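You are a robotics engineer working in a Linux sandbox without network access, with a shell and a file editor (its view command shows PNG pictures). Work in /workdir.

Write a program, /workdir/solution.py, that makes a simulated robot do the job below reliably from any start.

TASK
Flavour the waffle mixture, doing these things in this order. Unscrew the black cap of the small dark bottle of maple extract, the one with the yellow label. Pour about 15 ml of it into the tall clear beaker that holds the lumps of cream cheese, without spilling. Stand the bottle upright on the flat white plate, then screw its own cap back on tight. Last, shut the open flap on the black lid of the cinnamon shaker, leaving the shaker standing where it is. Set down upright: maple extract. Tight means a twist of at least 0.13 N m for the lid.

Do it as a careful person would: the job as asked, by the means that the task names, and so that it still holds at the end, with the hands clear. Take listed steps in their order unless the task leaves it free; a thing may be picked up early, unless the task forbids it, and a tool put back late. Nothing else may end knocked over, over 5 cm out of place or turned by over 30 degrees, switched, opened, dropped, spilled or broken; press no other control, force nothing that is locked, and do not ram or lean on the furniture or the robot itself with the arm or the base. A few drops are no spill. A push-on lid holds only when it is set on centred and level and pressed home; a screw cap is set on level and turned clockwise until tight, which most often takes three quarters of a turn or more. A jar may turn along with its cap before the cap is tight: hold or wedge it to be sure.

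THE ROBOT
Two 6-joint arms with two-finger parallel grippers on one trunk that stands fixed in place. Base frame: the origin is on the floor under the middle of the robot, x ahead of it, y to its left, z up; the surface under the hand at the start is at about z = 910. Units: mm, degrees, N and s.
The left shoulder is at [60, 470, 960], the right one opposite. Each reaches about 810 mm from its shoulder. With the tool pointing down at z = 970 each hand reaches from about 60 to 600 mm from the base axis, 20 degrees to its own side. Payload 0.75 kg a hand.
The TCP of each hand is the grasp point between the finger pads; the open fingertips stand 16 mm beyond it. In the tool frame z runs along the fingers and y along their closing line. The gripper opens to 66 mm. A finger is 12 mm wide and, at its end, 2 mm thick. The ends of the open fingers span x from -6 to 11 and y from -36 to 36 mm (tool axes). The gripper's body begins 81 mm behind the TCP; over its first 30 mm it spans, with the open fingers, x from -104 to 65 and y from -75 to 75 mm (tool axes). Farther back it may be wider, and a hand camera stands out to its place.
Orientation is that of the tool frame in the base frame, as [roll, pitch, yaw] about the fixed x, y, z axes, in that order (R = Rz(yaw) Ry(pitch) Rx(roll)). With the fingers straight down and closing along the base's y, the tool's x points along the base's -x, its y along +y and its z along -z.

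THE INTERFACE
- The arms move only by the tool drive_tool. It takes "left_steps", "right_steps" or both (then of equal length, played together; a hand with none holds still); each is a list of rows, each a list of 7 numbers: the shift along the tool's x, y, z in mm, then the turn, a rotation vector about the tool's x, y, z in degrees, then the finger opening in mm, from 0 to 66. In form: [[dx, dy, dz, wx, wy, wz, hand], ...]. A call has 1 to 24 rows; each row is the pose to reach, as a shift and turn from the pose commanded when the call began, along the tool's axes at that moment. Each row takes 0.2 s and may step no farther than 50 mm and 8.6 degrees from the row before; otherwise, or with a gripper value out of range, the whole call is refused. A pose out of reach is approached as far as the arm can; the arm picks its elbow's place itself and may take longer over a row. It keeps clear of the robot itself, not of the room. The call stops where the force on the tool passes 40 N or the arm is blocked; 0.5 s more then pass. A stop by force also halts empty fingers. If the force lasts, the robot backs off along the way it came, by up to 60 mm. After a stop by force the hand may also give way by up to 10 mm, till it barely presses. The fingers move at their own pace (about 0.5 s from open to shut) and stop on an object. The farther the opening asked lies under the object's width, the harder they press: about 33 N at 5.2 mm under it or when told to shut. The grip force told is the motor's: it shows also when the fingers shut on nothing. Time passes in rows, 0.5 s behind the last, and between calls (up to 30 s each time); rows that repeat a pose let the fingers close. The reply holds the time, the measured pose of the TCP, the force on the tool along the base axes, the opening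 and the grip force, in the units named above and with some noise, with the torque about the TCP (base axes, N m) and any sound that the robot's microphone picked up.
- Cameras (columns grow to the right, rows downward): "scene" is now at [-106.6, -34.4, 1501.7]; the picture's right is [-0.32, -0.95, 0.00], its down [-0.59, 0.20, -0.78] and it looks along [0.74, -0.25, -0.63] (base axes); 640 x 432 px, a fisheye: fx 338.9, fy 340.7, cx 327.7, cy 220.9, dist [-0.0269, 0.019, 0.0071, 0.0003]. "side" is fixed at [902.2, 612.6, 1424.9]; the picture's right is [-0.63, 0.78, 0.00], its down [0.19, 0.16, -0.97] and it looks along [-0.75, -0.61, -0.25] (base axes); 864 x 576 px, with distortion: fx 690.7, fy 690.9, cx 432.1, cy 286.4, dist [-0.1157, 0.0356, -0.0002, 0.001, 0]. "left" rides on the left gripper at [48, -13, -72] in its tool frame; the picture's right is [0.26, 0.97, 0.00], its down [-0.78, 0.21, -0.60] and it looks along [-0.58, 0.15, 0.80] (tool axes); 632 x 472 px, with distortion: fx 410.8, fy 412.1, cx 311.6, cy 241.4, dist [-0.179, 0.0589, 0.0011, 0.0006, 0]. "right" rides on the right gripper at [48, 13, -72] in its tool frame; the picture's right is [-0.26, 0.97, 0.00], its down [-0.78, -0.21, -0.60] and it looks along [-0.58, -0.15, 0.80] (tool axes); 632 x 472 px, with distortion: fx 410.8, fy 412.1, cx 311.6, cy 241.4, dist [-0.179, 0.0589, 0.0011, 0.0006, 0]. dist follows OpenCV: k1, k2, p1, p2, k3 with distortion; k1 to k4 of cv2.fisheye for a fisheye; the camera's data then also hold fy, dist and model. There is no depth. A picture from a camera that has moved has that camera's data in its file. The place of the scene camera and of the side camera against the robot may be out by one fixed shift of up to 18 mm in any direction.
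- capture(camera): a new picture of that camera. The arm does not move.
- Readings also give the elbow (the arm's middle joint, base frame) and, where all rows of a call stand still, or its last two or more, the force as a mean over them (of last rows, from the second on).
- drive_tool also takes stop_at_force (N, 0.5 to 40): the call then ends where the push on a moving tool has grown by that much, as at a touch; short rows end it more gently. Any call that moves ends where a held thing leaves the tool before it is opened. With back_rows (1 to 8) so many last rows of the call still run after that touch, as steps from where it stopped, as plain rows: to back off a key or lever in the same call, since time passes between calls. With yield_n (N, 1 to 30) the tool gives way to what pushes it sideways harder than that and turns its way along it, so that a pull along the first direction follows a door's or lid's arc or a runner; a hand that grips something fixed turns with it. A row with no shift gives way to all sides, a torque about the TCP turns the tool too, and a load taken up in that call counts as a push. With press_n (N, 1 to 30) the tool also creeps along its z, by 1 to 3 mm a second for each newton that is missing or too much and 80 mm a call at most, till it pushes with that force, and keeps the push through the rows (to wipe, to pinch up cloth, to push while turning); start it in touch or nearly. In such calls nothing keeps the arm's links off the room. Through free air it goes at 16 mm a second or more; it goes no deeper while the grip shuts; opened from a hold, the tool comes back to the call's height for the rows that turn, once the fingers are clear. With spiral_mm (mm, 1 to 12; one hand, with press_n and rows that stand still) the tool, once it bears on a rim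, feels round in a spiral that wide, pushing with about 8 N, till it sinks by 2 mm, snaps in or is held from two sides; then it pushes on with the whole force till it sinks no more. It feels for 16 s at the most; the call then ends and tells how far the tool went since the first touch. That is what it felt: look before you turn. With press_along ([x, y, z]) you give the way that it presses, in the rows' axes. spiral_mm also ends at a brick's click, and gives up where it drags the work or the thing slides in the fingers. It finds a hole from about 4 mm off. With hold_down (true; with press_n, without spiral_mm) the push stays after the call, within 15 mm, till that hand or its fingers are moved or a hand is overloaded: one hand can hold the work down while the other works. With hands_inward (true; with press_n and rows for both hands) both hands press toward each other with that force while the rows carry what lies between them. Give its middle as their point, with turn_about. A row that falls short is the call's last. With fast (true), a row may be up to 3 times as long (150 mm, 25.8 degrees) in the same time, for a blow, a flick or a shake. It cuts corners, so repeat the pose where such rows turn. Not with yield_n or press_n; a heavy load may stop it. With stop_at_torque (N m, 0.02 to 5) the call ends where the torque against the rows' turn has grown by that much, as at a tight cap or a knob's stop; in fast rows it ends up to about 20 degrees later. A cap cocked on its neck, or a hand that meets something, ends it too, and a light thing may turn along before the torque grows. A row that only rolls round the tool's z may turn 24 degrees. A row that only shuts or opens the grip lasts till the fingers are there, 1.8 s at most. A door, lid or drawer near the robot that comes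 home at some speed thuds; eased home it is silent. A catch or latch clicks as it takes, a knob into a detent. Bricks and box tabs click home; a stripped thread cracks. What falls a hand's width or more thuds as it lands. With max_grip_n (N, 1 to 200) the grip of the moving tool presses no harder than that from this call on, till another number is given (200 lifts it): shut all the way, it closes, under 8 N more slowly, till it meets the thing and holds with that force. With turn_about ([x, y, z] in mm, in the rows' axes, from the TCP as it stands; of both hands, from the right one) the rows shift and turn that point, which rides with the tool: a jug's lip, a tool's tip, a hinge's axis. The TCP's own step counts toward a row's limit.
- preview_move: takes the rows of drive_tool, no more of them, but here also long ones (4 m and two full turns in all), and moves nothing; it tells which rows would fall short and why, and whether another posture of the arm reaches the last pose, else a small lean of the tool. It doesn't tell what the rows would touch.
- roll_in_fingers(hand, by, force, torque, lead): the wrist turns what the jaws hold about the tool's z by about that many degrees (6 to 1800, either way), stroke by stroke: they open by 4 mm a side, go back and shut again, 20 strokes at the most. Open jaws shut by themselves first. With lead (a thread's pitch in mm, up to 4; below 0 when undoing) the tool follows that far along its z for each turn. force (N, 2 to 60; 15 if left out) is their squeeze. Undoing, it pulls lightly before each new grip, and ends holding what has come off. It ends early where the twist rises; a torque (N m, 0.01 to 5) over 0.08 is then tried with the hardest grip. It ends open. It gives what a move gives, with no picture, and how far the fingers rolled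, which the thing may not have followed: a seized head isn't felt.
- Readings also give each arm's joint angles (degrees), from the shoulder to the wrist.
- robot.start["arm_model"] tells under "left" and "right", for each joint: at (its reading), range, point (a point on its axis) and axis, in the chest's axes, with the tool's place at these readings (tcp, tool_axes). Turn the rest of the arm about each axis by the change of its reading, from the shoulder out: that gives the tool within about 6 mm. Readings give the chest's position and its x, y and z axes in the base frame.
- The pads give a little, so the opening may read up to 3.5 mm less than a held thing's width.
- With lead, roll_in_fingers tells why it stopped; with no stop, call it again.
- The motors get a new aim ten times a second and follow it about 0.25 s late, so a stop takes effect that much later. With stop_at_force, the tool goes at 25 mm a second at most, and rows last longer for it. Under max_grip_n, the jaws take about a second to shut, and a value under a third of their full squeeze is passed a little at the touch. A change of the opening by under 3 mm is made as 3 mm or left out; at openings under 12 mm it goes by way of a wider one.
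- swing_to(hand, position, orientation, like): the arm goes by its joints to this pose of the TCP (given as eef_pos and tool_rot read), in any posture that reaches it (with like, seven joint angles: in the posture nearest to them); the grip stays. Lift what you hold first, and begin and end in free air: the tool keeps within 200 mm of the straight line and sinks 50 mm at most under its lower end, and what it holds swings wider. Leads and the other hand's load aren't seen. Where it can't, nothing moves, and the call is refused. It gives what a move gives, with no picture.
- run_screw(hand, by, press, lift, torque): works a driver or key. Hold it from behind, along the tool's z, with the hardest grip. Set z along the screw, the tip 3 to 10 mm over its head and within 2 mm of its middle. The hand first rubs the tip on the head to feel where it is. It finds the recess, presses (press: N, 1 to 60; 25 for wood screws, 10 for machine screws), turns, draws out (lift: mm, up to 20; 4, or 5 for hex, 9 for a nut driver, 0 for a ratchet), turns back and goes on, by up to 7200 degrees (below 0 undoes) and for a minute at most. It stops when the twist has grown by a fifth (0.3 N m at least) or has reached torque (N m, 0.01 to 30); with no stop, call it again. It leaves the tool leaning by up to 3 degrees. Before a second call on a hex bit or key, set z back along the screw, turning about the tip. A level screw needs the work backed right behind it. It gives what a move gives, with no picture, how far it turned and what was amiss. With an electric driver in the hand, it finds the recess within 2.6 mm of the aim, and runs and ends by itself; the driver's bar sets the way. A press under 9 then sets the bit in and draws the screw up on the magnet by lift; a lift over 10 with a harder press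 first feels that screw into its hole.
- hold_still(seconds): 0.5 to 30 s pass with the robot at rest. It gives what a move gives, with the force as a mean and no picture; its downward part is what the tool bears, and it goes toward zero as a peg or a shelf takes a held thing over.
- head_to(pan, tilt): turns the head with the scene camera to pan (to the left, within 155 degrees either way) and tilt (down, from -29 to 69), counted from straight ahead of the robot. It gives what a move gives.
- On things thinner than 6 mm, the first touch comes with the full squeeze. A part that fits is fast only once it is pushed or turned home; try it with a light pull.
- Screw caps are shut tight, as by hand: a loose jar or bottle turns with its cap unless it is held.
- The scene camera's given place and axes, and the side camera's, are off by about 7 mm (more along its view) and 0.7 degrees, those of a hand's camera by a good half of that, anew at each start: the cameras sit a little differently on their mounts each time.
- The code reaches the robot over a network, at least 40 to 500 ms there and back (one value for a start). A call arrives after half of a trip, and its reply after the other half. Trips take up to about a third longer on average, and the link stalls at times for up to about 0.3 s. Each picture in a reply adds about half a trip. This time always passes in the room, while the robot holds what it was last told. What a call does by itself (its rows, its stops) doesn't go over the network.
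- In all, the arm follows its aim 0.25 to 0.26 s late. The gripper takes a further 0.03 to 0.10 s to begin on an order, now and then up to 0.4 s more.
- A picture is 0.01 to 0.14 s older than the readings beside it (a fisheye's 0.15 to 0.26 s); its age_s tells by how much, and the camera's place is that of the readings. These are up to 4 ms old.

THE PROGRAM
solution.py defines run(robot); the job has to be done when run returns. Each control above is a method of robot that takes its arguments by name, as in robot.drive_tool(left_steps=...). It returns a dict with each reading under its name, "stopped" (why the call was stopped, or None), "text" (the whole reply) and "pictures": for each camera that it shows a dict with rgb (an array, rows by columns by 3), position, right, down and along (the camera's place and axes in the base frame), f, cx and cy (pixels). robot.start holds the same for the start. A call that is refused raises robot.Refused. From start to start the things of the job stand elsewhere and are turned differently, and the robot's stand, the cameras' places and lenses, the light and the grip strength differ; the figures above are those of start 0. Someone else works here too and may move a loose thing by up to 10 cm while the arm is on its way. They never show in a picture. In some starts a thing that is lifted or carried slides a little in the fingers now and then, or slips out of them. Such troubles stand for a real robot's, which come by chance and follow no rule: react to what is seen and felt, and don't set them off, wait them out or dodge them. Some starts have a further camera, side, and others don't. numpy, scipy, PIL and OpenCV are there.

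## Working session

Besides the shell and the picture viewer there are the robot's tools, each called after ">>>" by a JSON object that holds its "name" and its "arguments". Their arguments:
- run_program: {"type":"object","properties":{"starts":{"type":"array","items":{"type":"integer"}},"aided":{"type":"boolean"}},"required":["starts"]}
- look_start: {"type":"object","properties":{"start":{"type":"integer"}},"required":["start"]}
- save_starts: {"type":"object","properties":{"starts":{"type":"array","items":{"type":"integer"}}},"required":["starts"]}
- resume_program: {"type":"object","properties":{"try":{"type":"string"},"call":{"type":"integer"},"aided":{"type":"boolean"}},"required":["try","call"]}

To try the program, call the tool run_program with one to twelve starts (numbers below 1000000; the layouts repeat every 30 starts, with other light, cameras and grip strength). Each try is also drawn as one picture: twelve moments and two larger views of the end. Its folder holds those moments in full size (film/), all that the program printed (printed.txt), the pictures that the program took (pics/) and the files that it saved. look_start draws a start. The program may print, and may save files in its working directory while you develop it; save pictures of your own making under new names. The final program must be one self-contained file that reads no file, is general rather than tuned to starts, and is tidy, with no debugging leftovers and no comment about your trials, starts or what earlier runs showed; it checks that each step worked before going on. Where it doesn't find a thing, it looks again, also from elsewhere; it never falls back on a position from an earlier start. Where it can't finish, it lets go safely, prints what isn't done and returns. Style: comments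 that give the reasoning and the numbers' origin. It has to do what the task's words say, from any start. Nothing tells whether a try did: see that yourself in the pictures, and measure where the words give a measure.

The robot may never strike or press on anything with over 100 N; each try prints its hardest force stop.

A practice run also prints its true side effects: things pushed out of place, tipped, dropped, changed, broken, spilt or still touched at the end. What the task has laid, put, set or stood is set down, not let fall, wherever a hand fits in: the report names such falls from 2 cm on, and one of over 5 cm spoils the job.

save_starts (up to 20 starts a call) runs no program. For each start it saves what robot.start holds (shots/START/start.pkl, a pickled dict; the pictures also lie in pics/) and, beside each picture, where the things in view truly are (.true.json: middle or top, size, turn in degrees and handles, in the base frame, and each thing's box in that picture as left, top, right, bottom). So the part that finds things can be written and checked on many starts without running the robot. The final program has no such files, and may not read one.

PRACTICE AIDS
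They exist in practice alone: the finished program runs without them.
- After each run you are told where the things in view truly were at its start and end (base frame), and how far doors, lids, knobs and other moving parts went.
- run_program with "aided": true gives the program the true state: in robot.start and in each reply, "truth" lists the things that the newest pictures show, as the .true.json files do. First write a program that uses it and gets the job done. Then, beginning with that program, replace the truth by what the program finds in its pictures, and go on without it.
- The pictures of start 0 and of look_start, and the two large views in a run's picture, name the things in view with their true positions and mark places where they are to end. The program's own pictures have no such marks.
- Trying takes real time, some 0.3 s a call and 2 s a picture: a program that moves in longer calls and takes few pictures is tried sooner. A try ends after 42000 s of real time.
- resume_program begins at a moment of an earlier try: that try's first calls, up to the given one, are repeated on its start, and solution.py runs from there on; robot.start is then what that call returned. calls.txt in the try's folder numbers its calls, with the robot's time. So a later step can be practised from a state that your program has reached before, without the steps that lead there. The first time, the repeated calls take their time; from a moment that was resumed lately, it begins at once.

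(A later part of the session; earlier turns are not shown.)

```bash
cd /workdir && wc -l src/* dev/*.py && cat src/a_head.py src/b_vision.py
```

```text
    76 src/a_head.py
   347 src/b_vision.py
   341 src/c_arm.py
   318 src/d_job.py
   105 src/e_pour.py
   192 src/f_cap.py
    48 src/g_flap.py
    38 src/h_run.py
    12 dev/build.py
     6 dev/calls.py
    16 dev/common.py
    19 dev/e1.py
    25 dev/e10.py
    21 dev/e11.py
    19 dev/e12.py
    12 dev/e13.py
    19 dev/e2.py
    28 dev/e3.py
    20 dev/e4.py
    10 dev/e5.py
     9 dev/e6.py
    15 dev/e7.py
    10 dev/e8.py
    25 dev/e9.py
    29 dev/fake.py
   108 dev/fit0.py
    90 dev/hooks.py
    29 dev/kin0.py
    68 dev/lib0.py
     7 dev/link0.py
    15 dev/mont.py
     9 dev/ov.py
     5 dev/rel.py
    22 dev/sum.py
     8 dev/t1.py
     8 dev/t10.py
    10 dev/t11.py
    11 dev/t12.py
    47 dev/t13.py
    23 dev/t14.py
    26 dev/t15.py
     9 dev/t16.py
     6 dev/t17.py
     4 dev/t18.py
     7 dev/t19.py
    10 dev/t2.py
     7 dev/t20.py
    17 dev/t21.py
     9 dev/t22.py
     8 dev/t23.py
    15 dev/t24.py
     5 dev/t25.py
    11 dev/t26.py
    17 dev/t27.py
    12 dev/t28.py
    13 dev/t3.py
    40 dev/t4.py
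    15 dev/t5.py
     8 dev/t6.py
    12 dev/t7.py
    15 dev/t8.py
    13 dev/t9.py
    53 dev/tools.py
    19 dev/x1.py
    21 dev/x2.py
    28 dev/x3.py
    62 dev/x4.py
  2682 total
"""Flavour the waffle mixture with maple extract.

The right hand lifts the bottle by its cap, the left hand holds its body while the cap is
unscrewed and then pours, watched by the right hand's camera. The right hand takes the open
bottle back by its neck, stands it on the plate and screws the cap on. The left hand shuts the
shaker's flap.

Units are mm, degrees and newtons; places are in the robot's base frame.
"""
import contextlib
import itertools
import math

import cv2
import numpy as np
from scipy.spatial.transform import Rotation

UP = np.array([0.0, 0.0, 1.0])
COUNTER = 910.0  # height of the work top, as given


class Trouble(Exception):
    """A step has failed in a way that trying again has not mended."""


class Slipped(Trouble):
    """What a hand held has left its fingers."""


# ---------------------------------------------------------------------------------- geometry

def norm(v):
    return float(np.linalg.norm(v))


def unit(v):
    v = np.asarray(v, float)
    return v / (np.linalg.norm(v, axis=-1, keepdims=True) + 1e-12)


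def flat(v):
    return np.array([v[0], v[1], 0.0])


def at_height(p, z):
    return np.array([p[0], p[1], z], float)


def heading(azimuth):
    return np.array([math.cos(math.radians(azimuth)), math.sin(math.radians(azimuth)), 0.0])


def bearing(v):
    return math.degrees(math.atan2(v[1], v[0]))


def matrix(rotation_vector):
    return Rotation.from_rotvec(rotation_vector, degrees=True).as_matrix()


def vector(rotation_matrix):
    return Rotation.from_matrix(rotation_matrix).as_rotvec(degrees=True)


def between(a, b):
    """The shortest rotation that takes direction a to direction b."""
    return Rotation.align_vectors([b], [a])[0].as_matrix()


def aim(azimuth, pitch, roll=0.0):
    """Tool axes with the fingers toward azimuth, pitch under the horizon; at roll 0 they close
    level and the camera is underneath."""
    z = heading(azimuth) * math.cos(math.radians(pitch)) - UP * math.sin(math.radians(pitch))
    y = heading(azimuth + 90)
    return np.column_stack([np.cross(y, z), y, z]) @ matrix(UP * roll)


# ------------------------------------------------------------------------------------ vision
# Every thing of the job is a body of revolution. It is found by laying its outline over the
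# picture and asking each piece of the outline for the kind of edge that belongs there.

DARK, YELLOW, TAN, GREY, GLASSY, WHITE = range(6)  # what lies on the inner side of an edge


class Shape:
    """profile: (radius, height, edge kind of the stretch that begins there), from the foot up.
    rings: (radius, height, kind, side, arc), level circles whose inner side is above (-1), below
    (1) or toward the axis (0), seen within arc degrees of their nearest point.
    filling: rates what lies inside the outline, from 0 to 1."""

    def __init__(self, profile, rings=(), step=2.5, filling=None):
        self.profile = np.array([p[:2] for p in profile], float).reshape(-1, 2)
        self.kinds = [p[2] for p in profile]
        self.rings, self.step, self.filling = rings, step, filling
        self.middle = max([p[1] for p in list(profile) + list(rings)]) / 2
        self.known = {}

    def outline(self, out, up):
        """Points, outward directions and kinds of the edges seen from (out, 0, up)."""
        key = (round(math.degrees(math.atan2(up - self.middle, out))),
               round(20 * math.log(math.hypot(out, up - self.middle))))
            self.known[key] = self.trace(np.array([max(out, 1.0), 0.0, up]))

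    def trace(self, eye):
        parts = []

        def add(radius, height, angle, tangent, outward, kind):
            """tangent and outward are given as (radial, around, up)."""
            radius, height, angle = np.broadcast_arrays(radius, height, angle)
            c, s = np.cos(angle), np.sin(angle)
            turned = [np.column_stack([v[0] * c - v[1] * s, v[0] * s + v[1] * c, v[2] + 0 * c])
                      for v in (tangent, outward)]
            parts.append((np.column_stack([radius * c, radius * s, height]), *turned,
                          np.full(len(c), kind)))

        def around(radius):
            return np.linspace(-np.pi, np.pi, 2 * int(np.pi * radius / self.step), endpoint=False)

        runs = np.diff(self.profile, axis=0)
        normals = unit(runs[:, ::-1] * [1, -1])
        for i, (run, normal) in enumerate(zip(runs, normals)):
            radius, height = self.profile[i]
            if self.kinds[i] is None:
                continue
            # A cone's limb lies where its normal is square to the line of sight.
            grazing = normal[0] * radius + normal[1] * (height - eye[2])
            if abs(grazing) < abs(normal[0] * eye[0]):
                count = max(1, int(norm(run) / self.step))
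                along = (np.arange(count) + 0.5) / count
                for side in (-1, 1):
                    add(radius + along * run[0], height + along * run[1],
                        side * math.acos(grazing / (normal[0] * eye[0])),
                        (run[0], 0, run[1]), (normal[0], 0, normal[1]), self.kinds[i])
            # A convex corner shows where only one of its two faces looks at the eye.
            if i and runs[i - 1, 0] * run[1] > runs[i - 1, 1] * run[0]:
                angle = around(radius)
                before, after = (n[0] * (eye[0] * np.cos(angle) - radius) + n[1] * (eye[2] - height)
                                 for n in (normals[i - 1], normal))
                mean = normals[i - 1] + normal
                add(radius, height, angle[before * after < 0], (0, 1, 0), (mean[0], 0, mean[1]),
                    self.kinds[i])
        limbs = sum(len(part[0]) for part in parts)
        for radius, height, kind, side, arc in self.rings:
            angle = around(radius)
            add(radius, height, angle[np.abs(angle) <= math.radians(arc)], (0, 1, 0),
                (1 - abs(side), 0, side), kind)

        points, tangents, outward, kinds = map(np.concatenate, zip(*parts))
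        sight = unit(eye - points)
        across = unit(np.cross(tangents, sight))
        across *= np.sign((across * outward).sum(1))[:, None]
        painted = np.arange(len(points)) >= limbs
        seen = np.ones(len(points), bool)
        if len(self.profile):  # drop edges that have the body itself before or behind them
            ray = points[:, None] + sight[:, None] * np.arange(-90, 90, 1.5)[:, None]
            heights = self.profile[:, 1] + 1e-6 * np.arange(len(self.profile))
            wall = np.interp(ray[..., 2], heights, self.profile[:, 0], left=0, right=0)
            inside = np.hypot(ray[..., 0], ray[..., 1]) < wall - 0.4
            seen = ~inside[:, 61:].any(1) & (painted | ~inside.any(1))
        return points[seen], across[seen], kinds[seen]


def ring(radius, height, angles):
    return np.array([heading(a) * radius + UP * height for a in angles])


def middle_of(values):
    """The median along the last axis, with unseen values counted as low."""
    return np.median(np.nan_to_num(values, nan=-9), -1)


def ramp(value, bad, good):
    return np.clip((value - bad) / (good - bad), 0.1, 1)


def holds_cheese(view, place):
    """Pale, slightly warm lumps fill the lowest 40 mm of the beaker, over its cold grey foot.
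    The wooden board is far warmer than either."""
    lumps = place(np.vstack([ring(12, 28, range(0, 360, 60)), ring(18, 22, (-50, 0, 50))]))
    foot = place(ring(41, 4, range(-60, 61, 20)))
    warmth = np.nan_to_num(view.at(view.warmth, lumps))
    warmer = middle_of(warmth) + middle_of(-view.at(view.warmth, foot))
    beside = np.nan_to_num(view.at(view.warmth, place(ring(60, 0, range(-105, 106, 15)))))
    return (ramp(warmer, 0, 0.04) * ramp(np.sort(warmth)[..., -3], 0.2, 0.14)
            * ramp((beside < 0.08).mean(-1), 0.4, 0.9)
            * ramp(middle_of(view.at(view.light, lumps)), 0.25, 0.45))


def is_plate(view, place):
    """The plate is pale all over, and its near rim casts a shadow, which a paper does not."""
    face = place(np.vstack([ring(35, 8, range(0, 360, 45)), ring(70, 15, range(0, 360, 20))]))
    pale = (view.at(view.light, face) > 0.7) & (view.at(view.warmth, face) < 0.08)
    rim, under = (view.at(view.light, place(ring(radius, 19, range(-50, 51, 10)))) for radius in (76, 91))
    return ramp(pale.mean(-1), 0, 0.7) * ramp(middle_of(1 - under / (rim + 0.01)), 0, 0.12)


# Sizes are measured from pictures of the things themselves.
BOTTLE_RADIUS, BOTTLE_HEIGHT, CAPPED_HEIGHT, CAP_HEIGHT = 20.0, 91.0, 94.0, 18.0
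GLASS = [(0, 0, DARK), (17.6, 0, DARK), (20.1, 2.5, DARK), (20.1, 6.3, YELLOW), (20.1, 55.2, DARK),
         (18.7, 61.6, DARK), (15.1, 65.6, DARK), (11.9, 69.5, DARK), (8.5, 74, DARK)]
LABEL = [(20.1, 6.3, YELLOW, -1, 65), (20.1, 55.2, YELLOW, 1, 65)]
CAPPED = Shape(GLASS + [(8.5, 76.3, DARK), (11.3, 76.3, DARK), (11.3, 93, DARK), (10.3, 94, DARK),
                        (0, 94, None)], LABEL)
UNCAPPED = Shape(GLASS + [(8.5, 91, DARK), (0, 91, None)], LABEL + [(20.1, 55.2, DARK, -1, 80)], 1.5)
LABELLED = Shape([(20.1, 6.3, YELLOW), (20.1, 55.2, None)], LABEL)  # shows among black fingers too
CAP = Shape([(0, 0, DARK), (11.3, 0, DARK), (11.3, 16.8, DARK), (10.3, 17.8, DARK), (0, 17.8, None)],
            step=1.5)
CAP_TOP = Shape([], [(10.8, CAP_HEIGHT, DARK, 0, 180)], 1.5)  # darker than the cap's wall and the fingers
BEAKER_RADIUS, BEAKER_HEIGHT = 58.0, 190.0  # with the spout
BEAKER = Shape([(36.4, 26, GLASSY), (44, 118, None)], [(51.2, 1, GREY, 0, 110)], 4, holds_cheese)
PLATE_RADIUS, PLATE_HEIGHT, PLATE_FLOOR = 85.0, 20.0, 7.0
PLATE = Shape([], [(83.5, 19, WHITE, 0, 180)], 6, is_plate)
PLATE_RIM = Shape([], PLATE.rings, 4)
SHAKER_RADIUS, SHAKER_HEIGHT, FLAP_LENGTH = 31.0, 131.0, 33.0
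SHAKER = Shape([(0, 0, TAN), (30.5, 2, TAN), (30.5, 98, None), (31, 106, DARK), (31, 130, DARK),
                (0, 130, None)], [(31, 106, DARK, -1, 65)], step=4)
LID = Shape([(0, -24, DARK), (31, -24, DARK), (31, 0, DARK), (0, 0, None)])  # from its top down
# A finger's outline, as seen from its hand's camera: the far edge, the tip and the outer near
# edge. Each is two ends in tool axes, with y counted outward from the pad, and its outer side.
FINGER = [((-1.5, 0.2, 14), (-14.9, 3.8, -24), (-1, 0, 0)), ((1, 0, 16), (7, 0, 16), (0, 0, 1)),
          ((9.5, 3.1, 14), (16.2, 17.2, -19), (0, 1, 0))]


class Found:
    def __init__(self, foot, axis, score):
        self.foot, self.axis, self.score = foot, axis, score

    def point(self, height):
        return self.foot + self.axis * height


class View:
    """One picture with its camera, and a map for each kind of edge."""

    def __init__(self, picture):
        self.camera = picture
        self.eye = np.array(picture["position"], float)
        self.axes = np.array([picture[k] for k in ("right", "down", "along")], float)
        self.focal = float(picture["f"])
        # Colours count relative to the brightest third of the picture, which is the pale
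        # counter or wall: that takes out the exposure and the colour cast.
        rgb = cv2.GaussianBlur(np.asarray(picture["rgb"], np.float32), (0, 0), 0.7)
        sparse = rgb[::4, ::4].reshape(-1, 3)
        pale = sparse[sparse.min(1) >= np.percentile(sparse.min(1), 70)]
        self.rgb = rgb / np.maximum(np.median(pale, axis=0), 20)
        r, g, b = cv2.split(self.rgb)
        self.light, self.warmth = self.rgb.mean(2), (r - b) / (r + b + 0.3)
        # Faint edges are sought among pale things alone, or any cord would outshine them.
        faint = np.where(self.light > 0.3, np.log(self.light + 0.05), np.nan).astype(np.float32)
        # Each map is scaled so that a plain edge of its kind is a step of about 1.
        self.maps = {DARK: -2.5 * np.sqrt(np.minimum(self.rgb.max(2), 1) + 0.03),
                     YELLOW: 12 * np.maximum((g - b) / (g + b + 0.15)
                                             - 1.2 * np.maximum(r - g, 0) / (r + g + 0.15), 0),
                     TAN: 7 * self.warmth, GREY: -8 * faint, GLASSY: -12 * faint, WHITE: 10 * faint}

    def project(self, points):
        x, y, z = np.moveaxis((points - self.eye) @ self.axes.T, -1, 0)
        k = self.camera["dist"]
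        if self.camera["model"] == "fisheye":
            radius = np.hypot(x, y) + 1e-9
            angle = np.arctan2(radius, z)
            s = angle * angle
            scale = angle * (1 + s * (k[0] + s * (k[1] + s * (k[2] + s * k[3])))) / radius
            u, v = x * scale, y * scale
        else:
            x, y = x / np.maximum(z, 1e-3), y / np.maximum(z, 1e-3)
            s = np.minimum(x * x + y * y, 2.5)
            scale = 1 + s * (k[0] + s * (k[1] + s * k[4]))
            u = x * scale + 2 * k[2] * x * y + k[3] * (s + 2 * x * x)
            v = y * scale + k[2] * (s + 2 * y * y) + 2 * k[3] * x * y
        return np.stack([self.focal * u + self.camera["cx"],
                         self.camera["fy"] * v + self.camera["cy"]], -1)

    def finger_offset(self, tcp, axes, gap):
        """How far, in tool axes, the hand's own fingers seem to be from their place; and a score."""
        points, across = [], []
        for side, line in itertools.product((-1, 1), FINGER):
            start, end, outward = np.array(line) * [1, side, 1] @ axes.T
            points.append(tcp + side * gap / 2 * axes[:, 1] + np.linspace(start, end, 16))
            normal = unit(np.cross(end - start, self.eye - points[-1]))
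            across.append(normal * np.sign(normal @ outward)[:, None])
        points = np.concatenate(points)
        across = self.lay(points, np.concatenate(across))[1]
        offset = np.zeros(3)
        for step, count, cap in ((1.5, 10, 1), (0.4, 5, 1), (0.12, 5, 9)):
            grid = offset + step * np.array(list(itertools.product(range(-count, count + 1), repeat=3)))
            strength = np.nan_to_num(self.edges(self.project(points + (grid @ axes.T)[:, None]), across[None],
                                                np.full(len(points), DARK), 3 * step + 1))
            best = np.argmax(np.clip(strength, -0.5, cap).mean(1))
            offset = grid[best]
        return offset, float((strength[best] > 0.3).mean())

    def hide_fingers(self, tcp, axes, gap):
        """Blank the hand's own fingers: two wedges that widen from the tips backward."""
        height, width = self.rgb.shape[:2]
        c = self.camera
        pixels = np.stack(np.meshgrid(np.arange(1.5, width, 4), np.arange(1.5, height, 4)), -1)
        lens = np.array([[c["f"], 0, c["cx"]], [0, c["fy"], c["cy"]], [0, 0, 1]], float)
        plane = cv2.undistortPoints(pixels.reshape(-1, 1, 2), lens, np.array(c["dist"], float))[:, 0]
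        rays = unit(np.column_stack([plane, np.ones(len(plane))])) @ self.axes @ axes
        x, y, z = ((self.eye - tcp) @ axes + rays[:, None] * np.arange(20, 125, 2)[:, None]).T
        back, out = 17 - z, np.abs(y) - gap / 2
        hit = ((back > 0) & (out > 0.1 * back - 1) & (out < 3 + 0.43 * back)
               & (x > -1 - 0.35 * back) & (x < 9 + 0.21 * back)).any(0)
        hit = cv2.dilate(hit.reshape(pixels.shape[:2]).astype(np.uint8), np.ones((3, 3)))
        hidden = cv2.resize(hit, (width, height), interpolation=cv2.INTER_NEAREST) > 0
        for image in (self.light, self.warmth, self.maps[DARK]):
            image[hidden] = np.nan

    @staticmethod
    def sample(image, pixels):
        """Values at an array of pixel places; NaN where nothing is seen."""
        places = np.clip(pixels, -9, 9999).astype(np.float32).reshape(-1, pixels.shape[-2], 2)
        values = cv2.remap(image, places, None, cv2.INTER_LINEAR, borderValue=(math.nan,) * 4)
        return values.reshape(pixels.shape[:-1] + image.shape[2:])

    def at(self, image, points):
        return self.sample(image, self.project(points))

    def edges(self, pixels, across, kinds, width):
        """How well an edge of each point's kind lies at pixels[..., point, :]."""
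        strength = np.zeros(pixels.shape[:-1], np.float32)
        for kind in np.unique(kinds):
            here = pixels[..., kinds == kind, :]
            step = across[..., kinds == kind, :] * width
            strength[..., kinds == kind] = (self.sample(self.maps[kind], here - step)
                                            - self.sample(self.maps[kind], here + step))
        return strength

    def lay(self, points, outward):
        pixels = self.project(points)
        return pixels, unit(self.project(points + 0.1 * outward) - pixels)

    def rate(self, shape, place, strength, kinds):
        """One score in 0..1: every kind of edge has to be there, and enough of it in sight."""
        score = 1.0
        for kind in np.unique(kinds):
            part = np.clip(strength[..., kinds == kind], -0.5, 1)
            seen = np.maximum(np.isfinite(part).sum(-1), 0.5 * part.shape[-1])
            score = score * np.maximum(np.nansum(part, -1) / seen, 0.01)
        return score ** (1 / len(np.unique(kinds))) * (shape.filling(self, place) if shape.filling else 1)

    def frame(self, foot, axis):
        """Axes at a thing's foot: toward the eye, sideways, along its axis."""
        toward = unit(self.eye - foot - ((self.eye - foot) @ axis) * axis)
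        return np.array([toward, np.cross(axis, toward), axis])

    def search(self, shape, centre, axis, reach, rise, allowed, count):
        """The best few places within reach of centre across the axis, and rise along it."""
        frame = self.frame(centre, axis)
        out, _, up = frame @ (self.eye - centre)
        pixel = math.hypot(out, up - shape.middle) / self.focal  # mm that one pixel spans
        step = max(2 * pixel, reach / 85, 1.5)
        feet, scores = [], []
        for distance in np.arange(max(out - reach, step), out + reach, step):
            angle = np.arange(-np.pi, np.pi, step / distance)
            toward = np.outer(np.cos(angle), frame[0]) + np.outer(np.sin(angle), frame[1])
            level = self.eye - up * axis - distance * toward
            keep = (np.linalg.norm(level - centre, axis=1) <= reach) & allowed(level)
            if not keep.any():
                continue
            toward, level = toward[keep], level[keep]
            frames = np.stack([toward, np.cross(axis, toward), axis + 0 * toward], 1)
            for lift in np.linspace(-rise, rise, 2 * int(rise / max(step, 4)) + 1) if rise > step else [0]:
                points, outward, kinds = shape.outline(distance, up - lift)
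                feet.append(level + lift * axis)

                def place(local):
                    return local @ frames + feet[-1][:, None]

                pixels, across = self.lay(place(points[::2]), outward[::2] @ frames)
                strength = self.edges(pixels, across, kinds[::2], max(1.6, 0.8 * step / pixel))
                scores.append(self.rate(shape, place, strength, kinds[::2]))
        if not feet:
            return []
        feet, scores, best = np.concatenate(feet), np.concatenate(scores), []
        for _ in range(count):
            best.append(feet[np.argmax(scores)])
            scores[np.linalg.norm(feet - best[-1], axis=1) < 3 * step + 2] = 0
        return best

    def fit(self, shape, foot, axis, lean, rise):
        """Move the outline onto the nearest edges. lean (degrees) and rise (mm) tell how far the
        axis and the height may plausibly be off."""
        foot0, axis0 = foot, axis
        pixel = norm(self.eye - foot - axis * shape.middle) / self.focal
        widest, width = min(10.0, 2 + 3 / pixel), 1.4 + 0.3 / pixel
        for span in (*np.geomspace(widest, 2.5, 5), 2.5, 0):
            frame = self.frame(foot, axis)
            local, outward, kinds = shape.outline(*(frame @ (self.eye - foot))[::2])
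            points = foot + local @ frame
            pixels, across = self.lay(points, outward @ frame)
            if not span:
                strength = self.edges(pixels, across, kinds, width)
                return Found(foot, axis, float(self.rate(shape, lambda p: foot + p @ frame, strength, kinds)))
            offsets = np.arange(-span, span + 0.01, 0.25)
            strength = np.nan_to_num(self.edges(pixels + offsets[:, None, None] * across, across[None],
                                                kinds, 0.8 * width))
            peak = np.argmax(strength * np.exp(-0.5 * (offsets[:, None] / span) ** 2), 0)
            weight = np.clip(strength[peak, np.arange(len(peak))], 0, 1)
            # Five small motions: three shifts and two leans about the middle.
            arm = local - [0, 0, shape.middle]
            motions = [*frame, *(np.outer(arm[:, 2], frame[i]) - np.outer(arm[:, i], axis) for i in (0, 1))]
            slopes = np.array([((self.project(points + 0.001 * m) - pixels) * across).sum(1) / 0.001
                               for m in motions]).T
            stiffness = (2 / np.array([40, 40, rise, math.radians(lean), math.radians(lean)])) ** 2
            home = np.r_[frame @ (foot0 - foot), frame[:2] @ (axis0 - axis)]
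            change = np.zeros(5)
            for scale in np.geomspace(span, 0.7, 6):
                w = weight / (1 + ((offsets[peak] - slopes @ change) / scale) ** 2)
                change = np.linalg.solve(slopes.T @ (slopes * w[:, None]) + np.diag(stiffness),
                                         slopes.T @ (w * offsets[peak]) + stiffness * home)
            middle = foot + axis * shape.middle + change[:3] @ frame
            axis = unit(axis + change[3:] @ frame[:2])
            foot = middle - axis * shape.middle

    def find(self, shape, centre, reach, axis=UP, lean=3.0, rise=12.0, allowed=lambda feet: True):
        starts = self.search(shape, np.asarray(centre, float), axis, reach, rise, allowed, 4)
        fits = [self.fit(shape, foot, axis, lean, max(rise, 1.0)) for foot in starts]
        return max(fits, key=lambda f: f.score, default=Found(centre, axis, 0.0))
```

```bash
cd /workdir && cat src/c_arm.py
```

```text
# -------------------------------------------------------------------------------------- arms

JOINTS = [0, 1, 3, 4, 5, 6]  # of the seven readings, the third is a joint that these arms lack
OPEN = 66.0
# Spheres (x, y, z, radius) in tool axes round the given gripper body, its camera and the wrist.
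HAND = [(0, -52, -101, 25), (0, 52, -101, 25), (0, 0, -105, 30), (-42, 0, -108, 30),
        (-76, 0, -108, 32), (50, 0, -92, 30), (0, 0, -145, 45), (0, 0, -195, 45)]


class Link:
    """The robot, with its newest readings kept at hand."""

    def __init__(self, robot):
        self.robot, self.last, self.heard = robot, robot.start, set()

    def call(self, name, **arguments):
        reply = getattr(self.robot, name)(**arguments)
        if "clock" in reply:
            self.last = reply
        for line in reply["text"].splitlines():
            if line.startswith("heard"):
                self.heard.update(sound for sound in ("click", "thud") if sound in line)
        return reply

    def look(self, camera):
        return View(self.call("capture", camera=camera)["pictures"][camera])


class Arm:
    """One arm. It is commanded in its joints, through rows that follow the joints' path, so that
    the wrist's roll and the elbow never take a surprising way round."""

    def __init__(self, link, side):
        self.link, self.side = link, side
        model = link.robot.start["arm_model"][side]
        chest = np.array(link.last["chest position"], float)
        chest_axes = np.array(link.last["chest axes"], float)
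        self.zero = np.array(model["at"], float)[JOINTS]
        self.limits = np.array(model["range"], float)[JOINTS]
        self.pivots = chest + np.array(model["point"], float)[JOINTS] @ chest_axes
        self.hinges = unit(np.array(model["axis"], float)[JOINTS] @ chest_axes)
        self.tool = (chest + np.array(model["tcp"], float) @ chest_axes,
                     Rotation.from_matrix((np.array(model["tool_axes"], float) @ chest_axes).T).as_matrix())
        self.shoulder = self.pivots[1]
        self.askew = np.zeros(6)  # how far each joint truly stands beyond its reading
        self.order = self.joints  # the joint angles last commanded
        # By how much the order has to lead each joint as its angle falls (row 0) or grows
        # (row 1). Only the shoulder, lifting the arm, sticks by much; the rest is learnt.
        self.lead = np.array([[-0.2, -1.5, -0.3, 0, -0.2, 0], [0.2, 0, 0, 0, 0, 0]])
        self.opening = OPEN  # as last commanded
        camera = View(link.robot.start["pictures"][side])
        self.eye, self.eye_axes = (camera.eye - self.tcp) @ self.axes, camera.axes @ self.axes
        self.eye_trust = 0.5
        self.load = []  # spheres like HAND, round what the fingers hold

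    def read(self, name):
        return self.link.last[f"{self.side}_{name}"]

    @property
    def joints(self):
        """The joint readings, sharpened by the tool's reading, which is the steadier."""
        axes = Rotation.from_euler("xyz", self.read("tool_rot"), degrees=True).as_matrix()
        rough = np.array(self.read("joint angles"))[JOINTS]
        return self.solve(np.array(self.read("eef_pos")), axes, rough, 4, 10)[0] + self.askew

    @property
    def tcp(self):
        return self.forward(self.joints)[0]

    @property
    def axes(self):
        return self.forward(self.joints)[1]

    @property
    def gap(self):
        return self.read("finger_gap")

    def azimuth(self, point):
        return bearing(point - self.shoulder)

    def look(self):
        """The camera is up to 10 mm off its given place. The open fingers, which it has in view,
        tell by how much, as soon as they stand out against something pale."""
        view, tcp, axes = self.link.look(self.side), self.tcp, self.axes
        view.eye, view.axes = tcp + axes @ self.eye, self.eye_axes @ axes.T
        if self.gap > OPEN - 2 and self.eye_trust < 0.93:
            offset, score = view.finger_offset(tcp, axes, self.gap)
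            if score > self.eye_trust:
                self.eye, self.eye_trust = self.eye - offset, score
                view.eye = tcp + axes @ self.eye
        view.hide_fingers(tcp, axes, self.gap)
        return view

    def in_hand(self, thing):
        return Found((thing.foot - self.tcp) @ self.axes, thing.axis @ self.axes, thing.score)

    def in_room(self, thing):
        return Found(self.tcp + self.axes @ thing.foot, self.axes @ thing.axis, thing.score)

    def plumb(self, standing):
        """What stands on the counter is upright, so its seeming lean is the wrist's unread one.
        Takes that into account from now on, and gives the thing's place anew."""
        seen, hinges = self.in_hand(standing), self.forward(self.joints)[3]
        change = np.zeros(6)
        change[3:5] = np.linalg.lstsq(hinges[3:5, :2].T, vector(between(standing.axis, UP))[:2], rcond=0.3)[0]
        self.askew, self.order = self.askew + change, self.order + change
        return self.in_room(seen)

    def forward(self, joints):
        """The tool's place and axes, and each joint's pivot and hinge, for one posture or many."""
        steps = matrix((self.hinges * (joints - self.zero)[..., None]).reshape(-1, 3))
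        steps = np.moveaxis(steps.reshape(joints.shape + (3, 3)), -3, 0)
        turn, shift, pivots, hinges = np.eye(3), 0.0, [], []
        for pivot, hinge, step in zip(self.pivots, self.hinges, steps):
            shift = shift + turn @ pivot
            turn = turn @ step
            pivots.append(shift + 0 * turn[..., 0])
            hinges.append(turn @ hinge)
            shift = shift - turn @ pivot
        return turn @ self.tool[0] + shift, turn @ self.tool[1], np.stack(pivots, -2), np.stack(hinges, -2)

    def solve(self, tcp, axes, joints, rounds=40, damping=4, lever=200, free=1):
        """Damped least squares from the given joints, of which only the free ones move.
        A radian of the tool's turn counts as lever mm; 200 is the hand's length."""
        for _ in range(rounds):
            place, turn, pivots, hinges = self.forward(joints)
            error = np.r_[tcp - place, lever * np.radians(vector(axes @ turn.T))]
            if norm(error) < 0.02:
                break
            slopes = np.vstack([np.cross(hinges, place - pivots).T, lever * hinges.T]) * free
            step = np.degrees(slopes.T @ np.linalg.solve(slopes @ slopes.T + damping ** 2 * np.eye(6), error))
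            joints = joints + step / max(1, np.abs(step).max() / 20)
        return joints, norm(error)

    def posture(self, tcp, axes, near=None):
        """Elbow-up joint angles for a pose, with the wrist nearest to near's; None if out of reach."""
        near = self.order if near is None else near
        wrist = tcp - 200 * axes[:, 2]
        turn = self.zero[0] + self.hinges[0, 2] * self.azimuth(wrist)
        joints, error = self.solve(tcp, axes, np.array([turn, 0, 95, 0, near[4], near[5]]))
        if abs(joints[5]) > 174:
            joints[5] -= math.copysign(360, joints[5])
        # The elbow is straight at 11 degrees; near that the arm cannot correct its sag.
        usable = (np.all((joints > self.limits[:, 0] + 1) & (joints < self.limits[:, 1] - 1))
                  and joints[2] > 24 and abs(joints[3]) < 80)
        return joints if error < 0.5 and usable else None

    def needed(self, tcp, axes, near=None):
        joints = self.posture(tcp, axes, near)
        if joints is None:
            raise Trouble(f"the {self.side} hand cannot reach {np.round(tcp).tolist()}")
        return joints

    def clearance(self, joints, obstacles):
        """Least distance of forearm, hand and load from upright cylinders (x, y, radius, top)."""
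        tcp, axes, pivots, _ = self.forward(np.atleast_2d(joints))
        fingers = [(2, side * (self.gap / 2 + 0.8 * radius - 4), z, radius) for side in (-1, 1)
                   for z, radius in ((8, 10), (-14, 14), (-40, 18), (-66, 22))]
        local = np.array(fingers + HAND + self.load, float)
        forearm = [pivots[:, [4]] + share * (pivots[:, [2]] - pivots[:, [4]]) for share in (0.2, 0.4, 0.6)]
        centres = np.concatenate([tcp[:, None] + local[:, :3] @ axes.transpose(0, 2, 1), *forearm], 1)
        obstacles = np.array(obstacles, float)
        aside = np.linalg.norm(centres[..., None, :2] - obstacles[:, :2], axis=-1) - obstacles[:, 2]
        above = centres[..., None, 2] - obstacles[:, 3]
        distance = np.where((aside > 0) & (above > 0), np.hypot(aside, above), np.maximum(aside, above))
        return (distance.min(-1) - np.r_[local[:, 3], 45, 45, 45]).min(-1)

    def drive(self, *waypoints, speed=150.0, turn=40.0, rest=0, **options):
        """Command a path through joint waypoints; speed in mm/s, turn in degrees/s."""
        path = [self.order]
        for goal in waypoints:
            places, turns = self.forward(np.linspace(path[-1], goal, 9))[:2]
            seconds = 8 * max(np.linalg.norm(np.diff(places, axis=0), axis=1).max() / speed,
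                              np.linalg.norm(vector(turns[:-1].transpose(0, 2, 1) @ turns[1:]), axis=1).max() / turn)
            path += list(np.linspace(path[-1], goal, max(1, math.ceil(seconds / 0.2)) + 1)[1:])
        path = np.array(path[1:] + [path[-1]] * rest)
        for first in range(0, len(path), 24):
            tcp, axes = self.forward(self.order - self.askew)[:2]
            places, turns = self.forward(path[first:first + 24] - self.askew)[:2]
            rows = np.column_stack([(places - tcp) @ axes, vector(axes.T @ turns), np.full(len(places), self.opening)])
            reply = self.link.call("drive_tool", **{f"{self.side}_steps": rows.tolist()}, **options)
            self.order = path[first:first + 24][-1]
            if self.fell_short(reply):
                return False
        return True

    def fell_short(self, reply):
        if not reply["stopped"] and "out of reach" not in reply["text"]:
            return False
        self.order = self.joints
        if "left the tool" in reply["text"]:
            raise Slipped(f"the {self.side} hand has lost what it held")
        return True

    def move(self, *waypoints, **how):
        """Drive through free air, with the order leading each joint by what its friction needs."""
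        now = self.joints
        change = waypoints[-1] - (now, *waypoints)[-2]
        way, moving = ((change > 0).astype(int), np.arange(6)), np.abs(change) > 0.02
        lead = np.where(moving, self.lead[way], self.order - now)
        if not self.drive(*(joints + lead for joints in waypoints), **how):
            raise Trouble(f"the {self.side} arm was stopped on its way")
        self.lead[way] += moving * np.clip(self.order - self.joints - self.lead[way], -0.6, 0.6)

    def swing(self, joints):
        """For moves that straighten the wrist on the way, where rows would stall."""
        tcp, axes = self.forward(joints - self.askew)[:2]
        reply = self.link.call("swing_to", hand=self.side, position=tcp.tolist(),
                               orientation=Rotation.from_matrix(axes).as_euler("xyz", degrees=True).tolist(),
                               like=np.insert(joints - self.askew, 2, 0).tolist())
        self.order = np.array(joints)
        if self.fell_short(reply):
            raise Trouble(f"the {self.side} arm was stopped on its way")

    def go(self, tcp, axes, within=4.0, **how):
        """Along a straight line to a pose nearby, and on to within so many mm of it."""
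        start, joints, goal = self.tcp, self.joints, self.needed(tcp, axes)
        shares = np.linspace(0, 1, 2 + int(norm(tcp - start) / 60))[1:]
        on_way = joints + shares[:, None] * (goal - joints)
        self.move(*(self.solve(start + share * (tcp - start), self.forward(guess)[1], guess)[0]
                    for share, guess in zip(shares, on_way)), **how)
        self.trim(tcp, axes, within)

    def trim(self, tcp, axes, within):
        """The shoulder sticks too much for small steps, so these are left to the other joints and
        the last millimetres to the wrist, at the cost of a slight lean."""
        for _ in range(5):
            miss = tcp - self.tcp
            if norm(miss[:2]) < within and abs(miss[2]) < max(within, 2):
                break
            if norm(miss) > 5:
                self.move(self.solve(tcp, axes, self.joints)[0])
            else:
                arm = norm(miss[:2]) > 2.5 or abs(miss[2]) > max(within, 2)
                self.move(self.solve(tcp, axes, self.joints, 3, lever=40, free=[arm, 0, arm, 1, 1, 1])[0])

    def travel(self, goal, obstacles, speed=150.0):
        """To a posture, 35 mm clear of everything where the two ends leave that much: the places
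        of things and the hand's own are each good to about 15 mm."""
        start = self.joints

        def judge(vias):
            points = np.array([start, *vias, goal])
            path = np.concatenate([np.linspace(a, b, 16) for a, b in zip(points, points[1:])])
            clear = self.clearance(path, obstacles)
            strides = np.linalg.norm(np.diff(self.forward(path)[0], axis=0), axis=1)
            lawful = np.all((vias > self.limits[:, 0] + 1) & (vias < self.limits[:, 1] - 1) & (vias[:, [2]] > 24))
            return strides @ (1 + np.maximum(35 - clear[1:], 0) ** 2 / 20) if lawful else np.inf, clear

        vias = np.linspace(start, goal, 4)[1:3]
        cost, clear = judge(vias)
        enough = min(35, clear[0], clear[-1])
        direct = clear.min() > enough - 1
        random = np.random.default_rng(0)
        for spread in [] if direct else np.geomspace(25, 2, 300):
            # The wrist undoes what shoulder and elbow add to the pitch, so a load stays upright.
            a, b, c = random.normal(0, spread, (3, 2)) * (random.random(2) < 0.7)
            other = vias + np.column_stack([a, b, c, 0 * a, -b - c, 0 * a])
            if (verdict := judge(other))[0] < cost:
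                vias, (cost, clear) = other, verdict
        if clear.min() < min(15, enough - 5):
            raise Trouble(f"the {self.side} hand finds no clear way")
        route = [goal] if direct else [*vias, goal]
        if all(start[4] * joints[4] > 0 for joints in route):
            self.move(*route, speed=speed)
        else:
            for joints in route:
                self.swing(joints)

    def shift(self, offset, roll=0.0, **how):
        """Change the order as it stands, with no regard to friction: for moves in contact."""
        tcp, axes = self.forward(self.order)[:2]
        return self.drive(self.solve(tcp + offset, axes, self.order)[0] + self.rolled(roll), **how)

    def rolled(self, angle):
        """The change of the joints that rolls the tool about its z."""
        return np.r_[np.zeros(5), angle * np.sign(self.hinges[5] @ self.tool[1][:, 2])]

    def roll_to(self, joint_angle):
        self.drive(np.r_[self.order[:5], joint_angle], turn=110)

    def shoulder_step(self):
        """The change of the shoulder alone that lowers the hand by 1 mm. It moves on a slight arc,
        but without the sideways scatter of the other joints' friction."""
        return np.array([0, math.degrees(1 / norm(flat(self.tcp - self.shoulder))), 0, 0, 0, 0])

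    def on_arc(self, joints, height):
        """The pose, so much higher, from which the shoulder alone brings the hand to a posture."""
        return self.forward(joints - height * self.shoulder_step())[:2]

    def descend(self, tcp, axes, within, **how):
        """Like go, but true in height too, where trimming up and down overshoots by 4 mm."""
        self.go(*self.on_arc(self.needed(tcp, axes), 5), within, **how)
        self.sink_to(tcp[2] - 0.5)

    def sink_to(self, height):
        for _ in range(8):
            if self.tcp[2] < height + 1.5:
                break
            self.drive(self.order + min(self.tcp[2] - height, 6) * self.shoulder_step())

    def lower(self, most, by_shoulder=False):
        """Go on downward till something bears the hand, which then falls behind its order.
        5 mm behind are about 6 N, and more than a free joint's scatter."""
        tcp, axes = self.forward(self.order)[:2]
        step = self.shoulder_step() if by_shoulder else self.solve(tcp - UP, axes, self.order)[0] - self.order
        height, ordered, sunk = self.tcp[2], 0, 0
        for count in range(int(most / 3) + 8):
            stuck = sunk < 1 and count < 5  # up to 15 mm of order go into breaking the shoulder free
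            self.drive(self.order + 3 * step)
            sunk = height - self.tcp[2]
            ordered = sunk if stuck else ordered + 3
            if ordered - sunk > 5:
                self.drive(self.order - (ordered - sunk - 2) * step)
                return True
            if sunk > most:
                break
        return False

    def bear_down(self, force, roll=0.0):
        """One step toward pushing straight down with this force. Ordering a lower place would also
        push sideways, so each joint is wound up by its own share: about 4 N m to the degree."""
        tcp, _, pivots, hinges = self.forward(self.joints)
        levers = np.cross(hinges, tcp - pivots) @ -UP / 1000
        missing = np.clip(force - self.read("force")[2], -12, 12)
        return self.drive(self.order + missing * levers / 4.5 + self.rolled(roll))

    def set_fingers(self, opening):
        self.opening = opening
        self.drive(self.order, rest=2)
        if opening:
            self.load = []

    def holds(self, width):
        """The pads give, so the reading is up to 3.5 mm short; the rest is for a slanted grip."""
        return width - 6 < self.gap < width + 2

    def check_hold(self, width):
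        if not self.holds(width):
            raise Slipped(f"the {self.side} hand has lost what it held")
```

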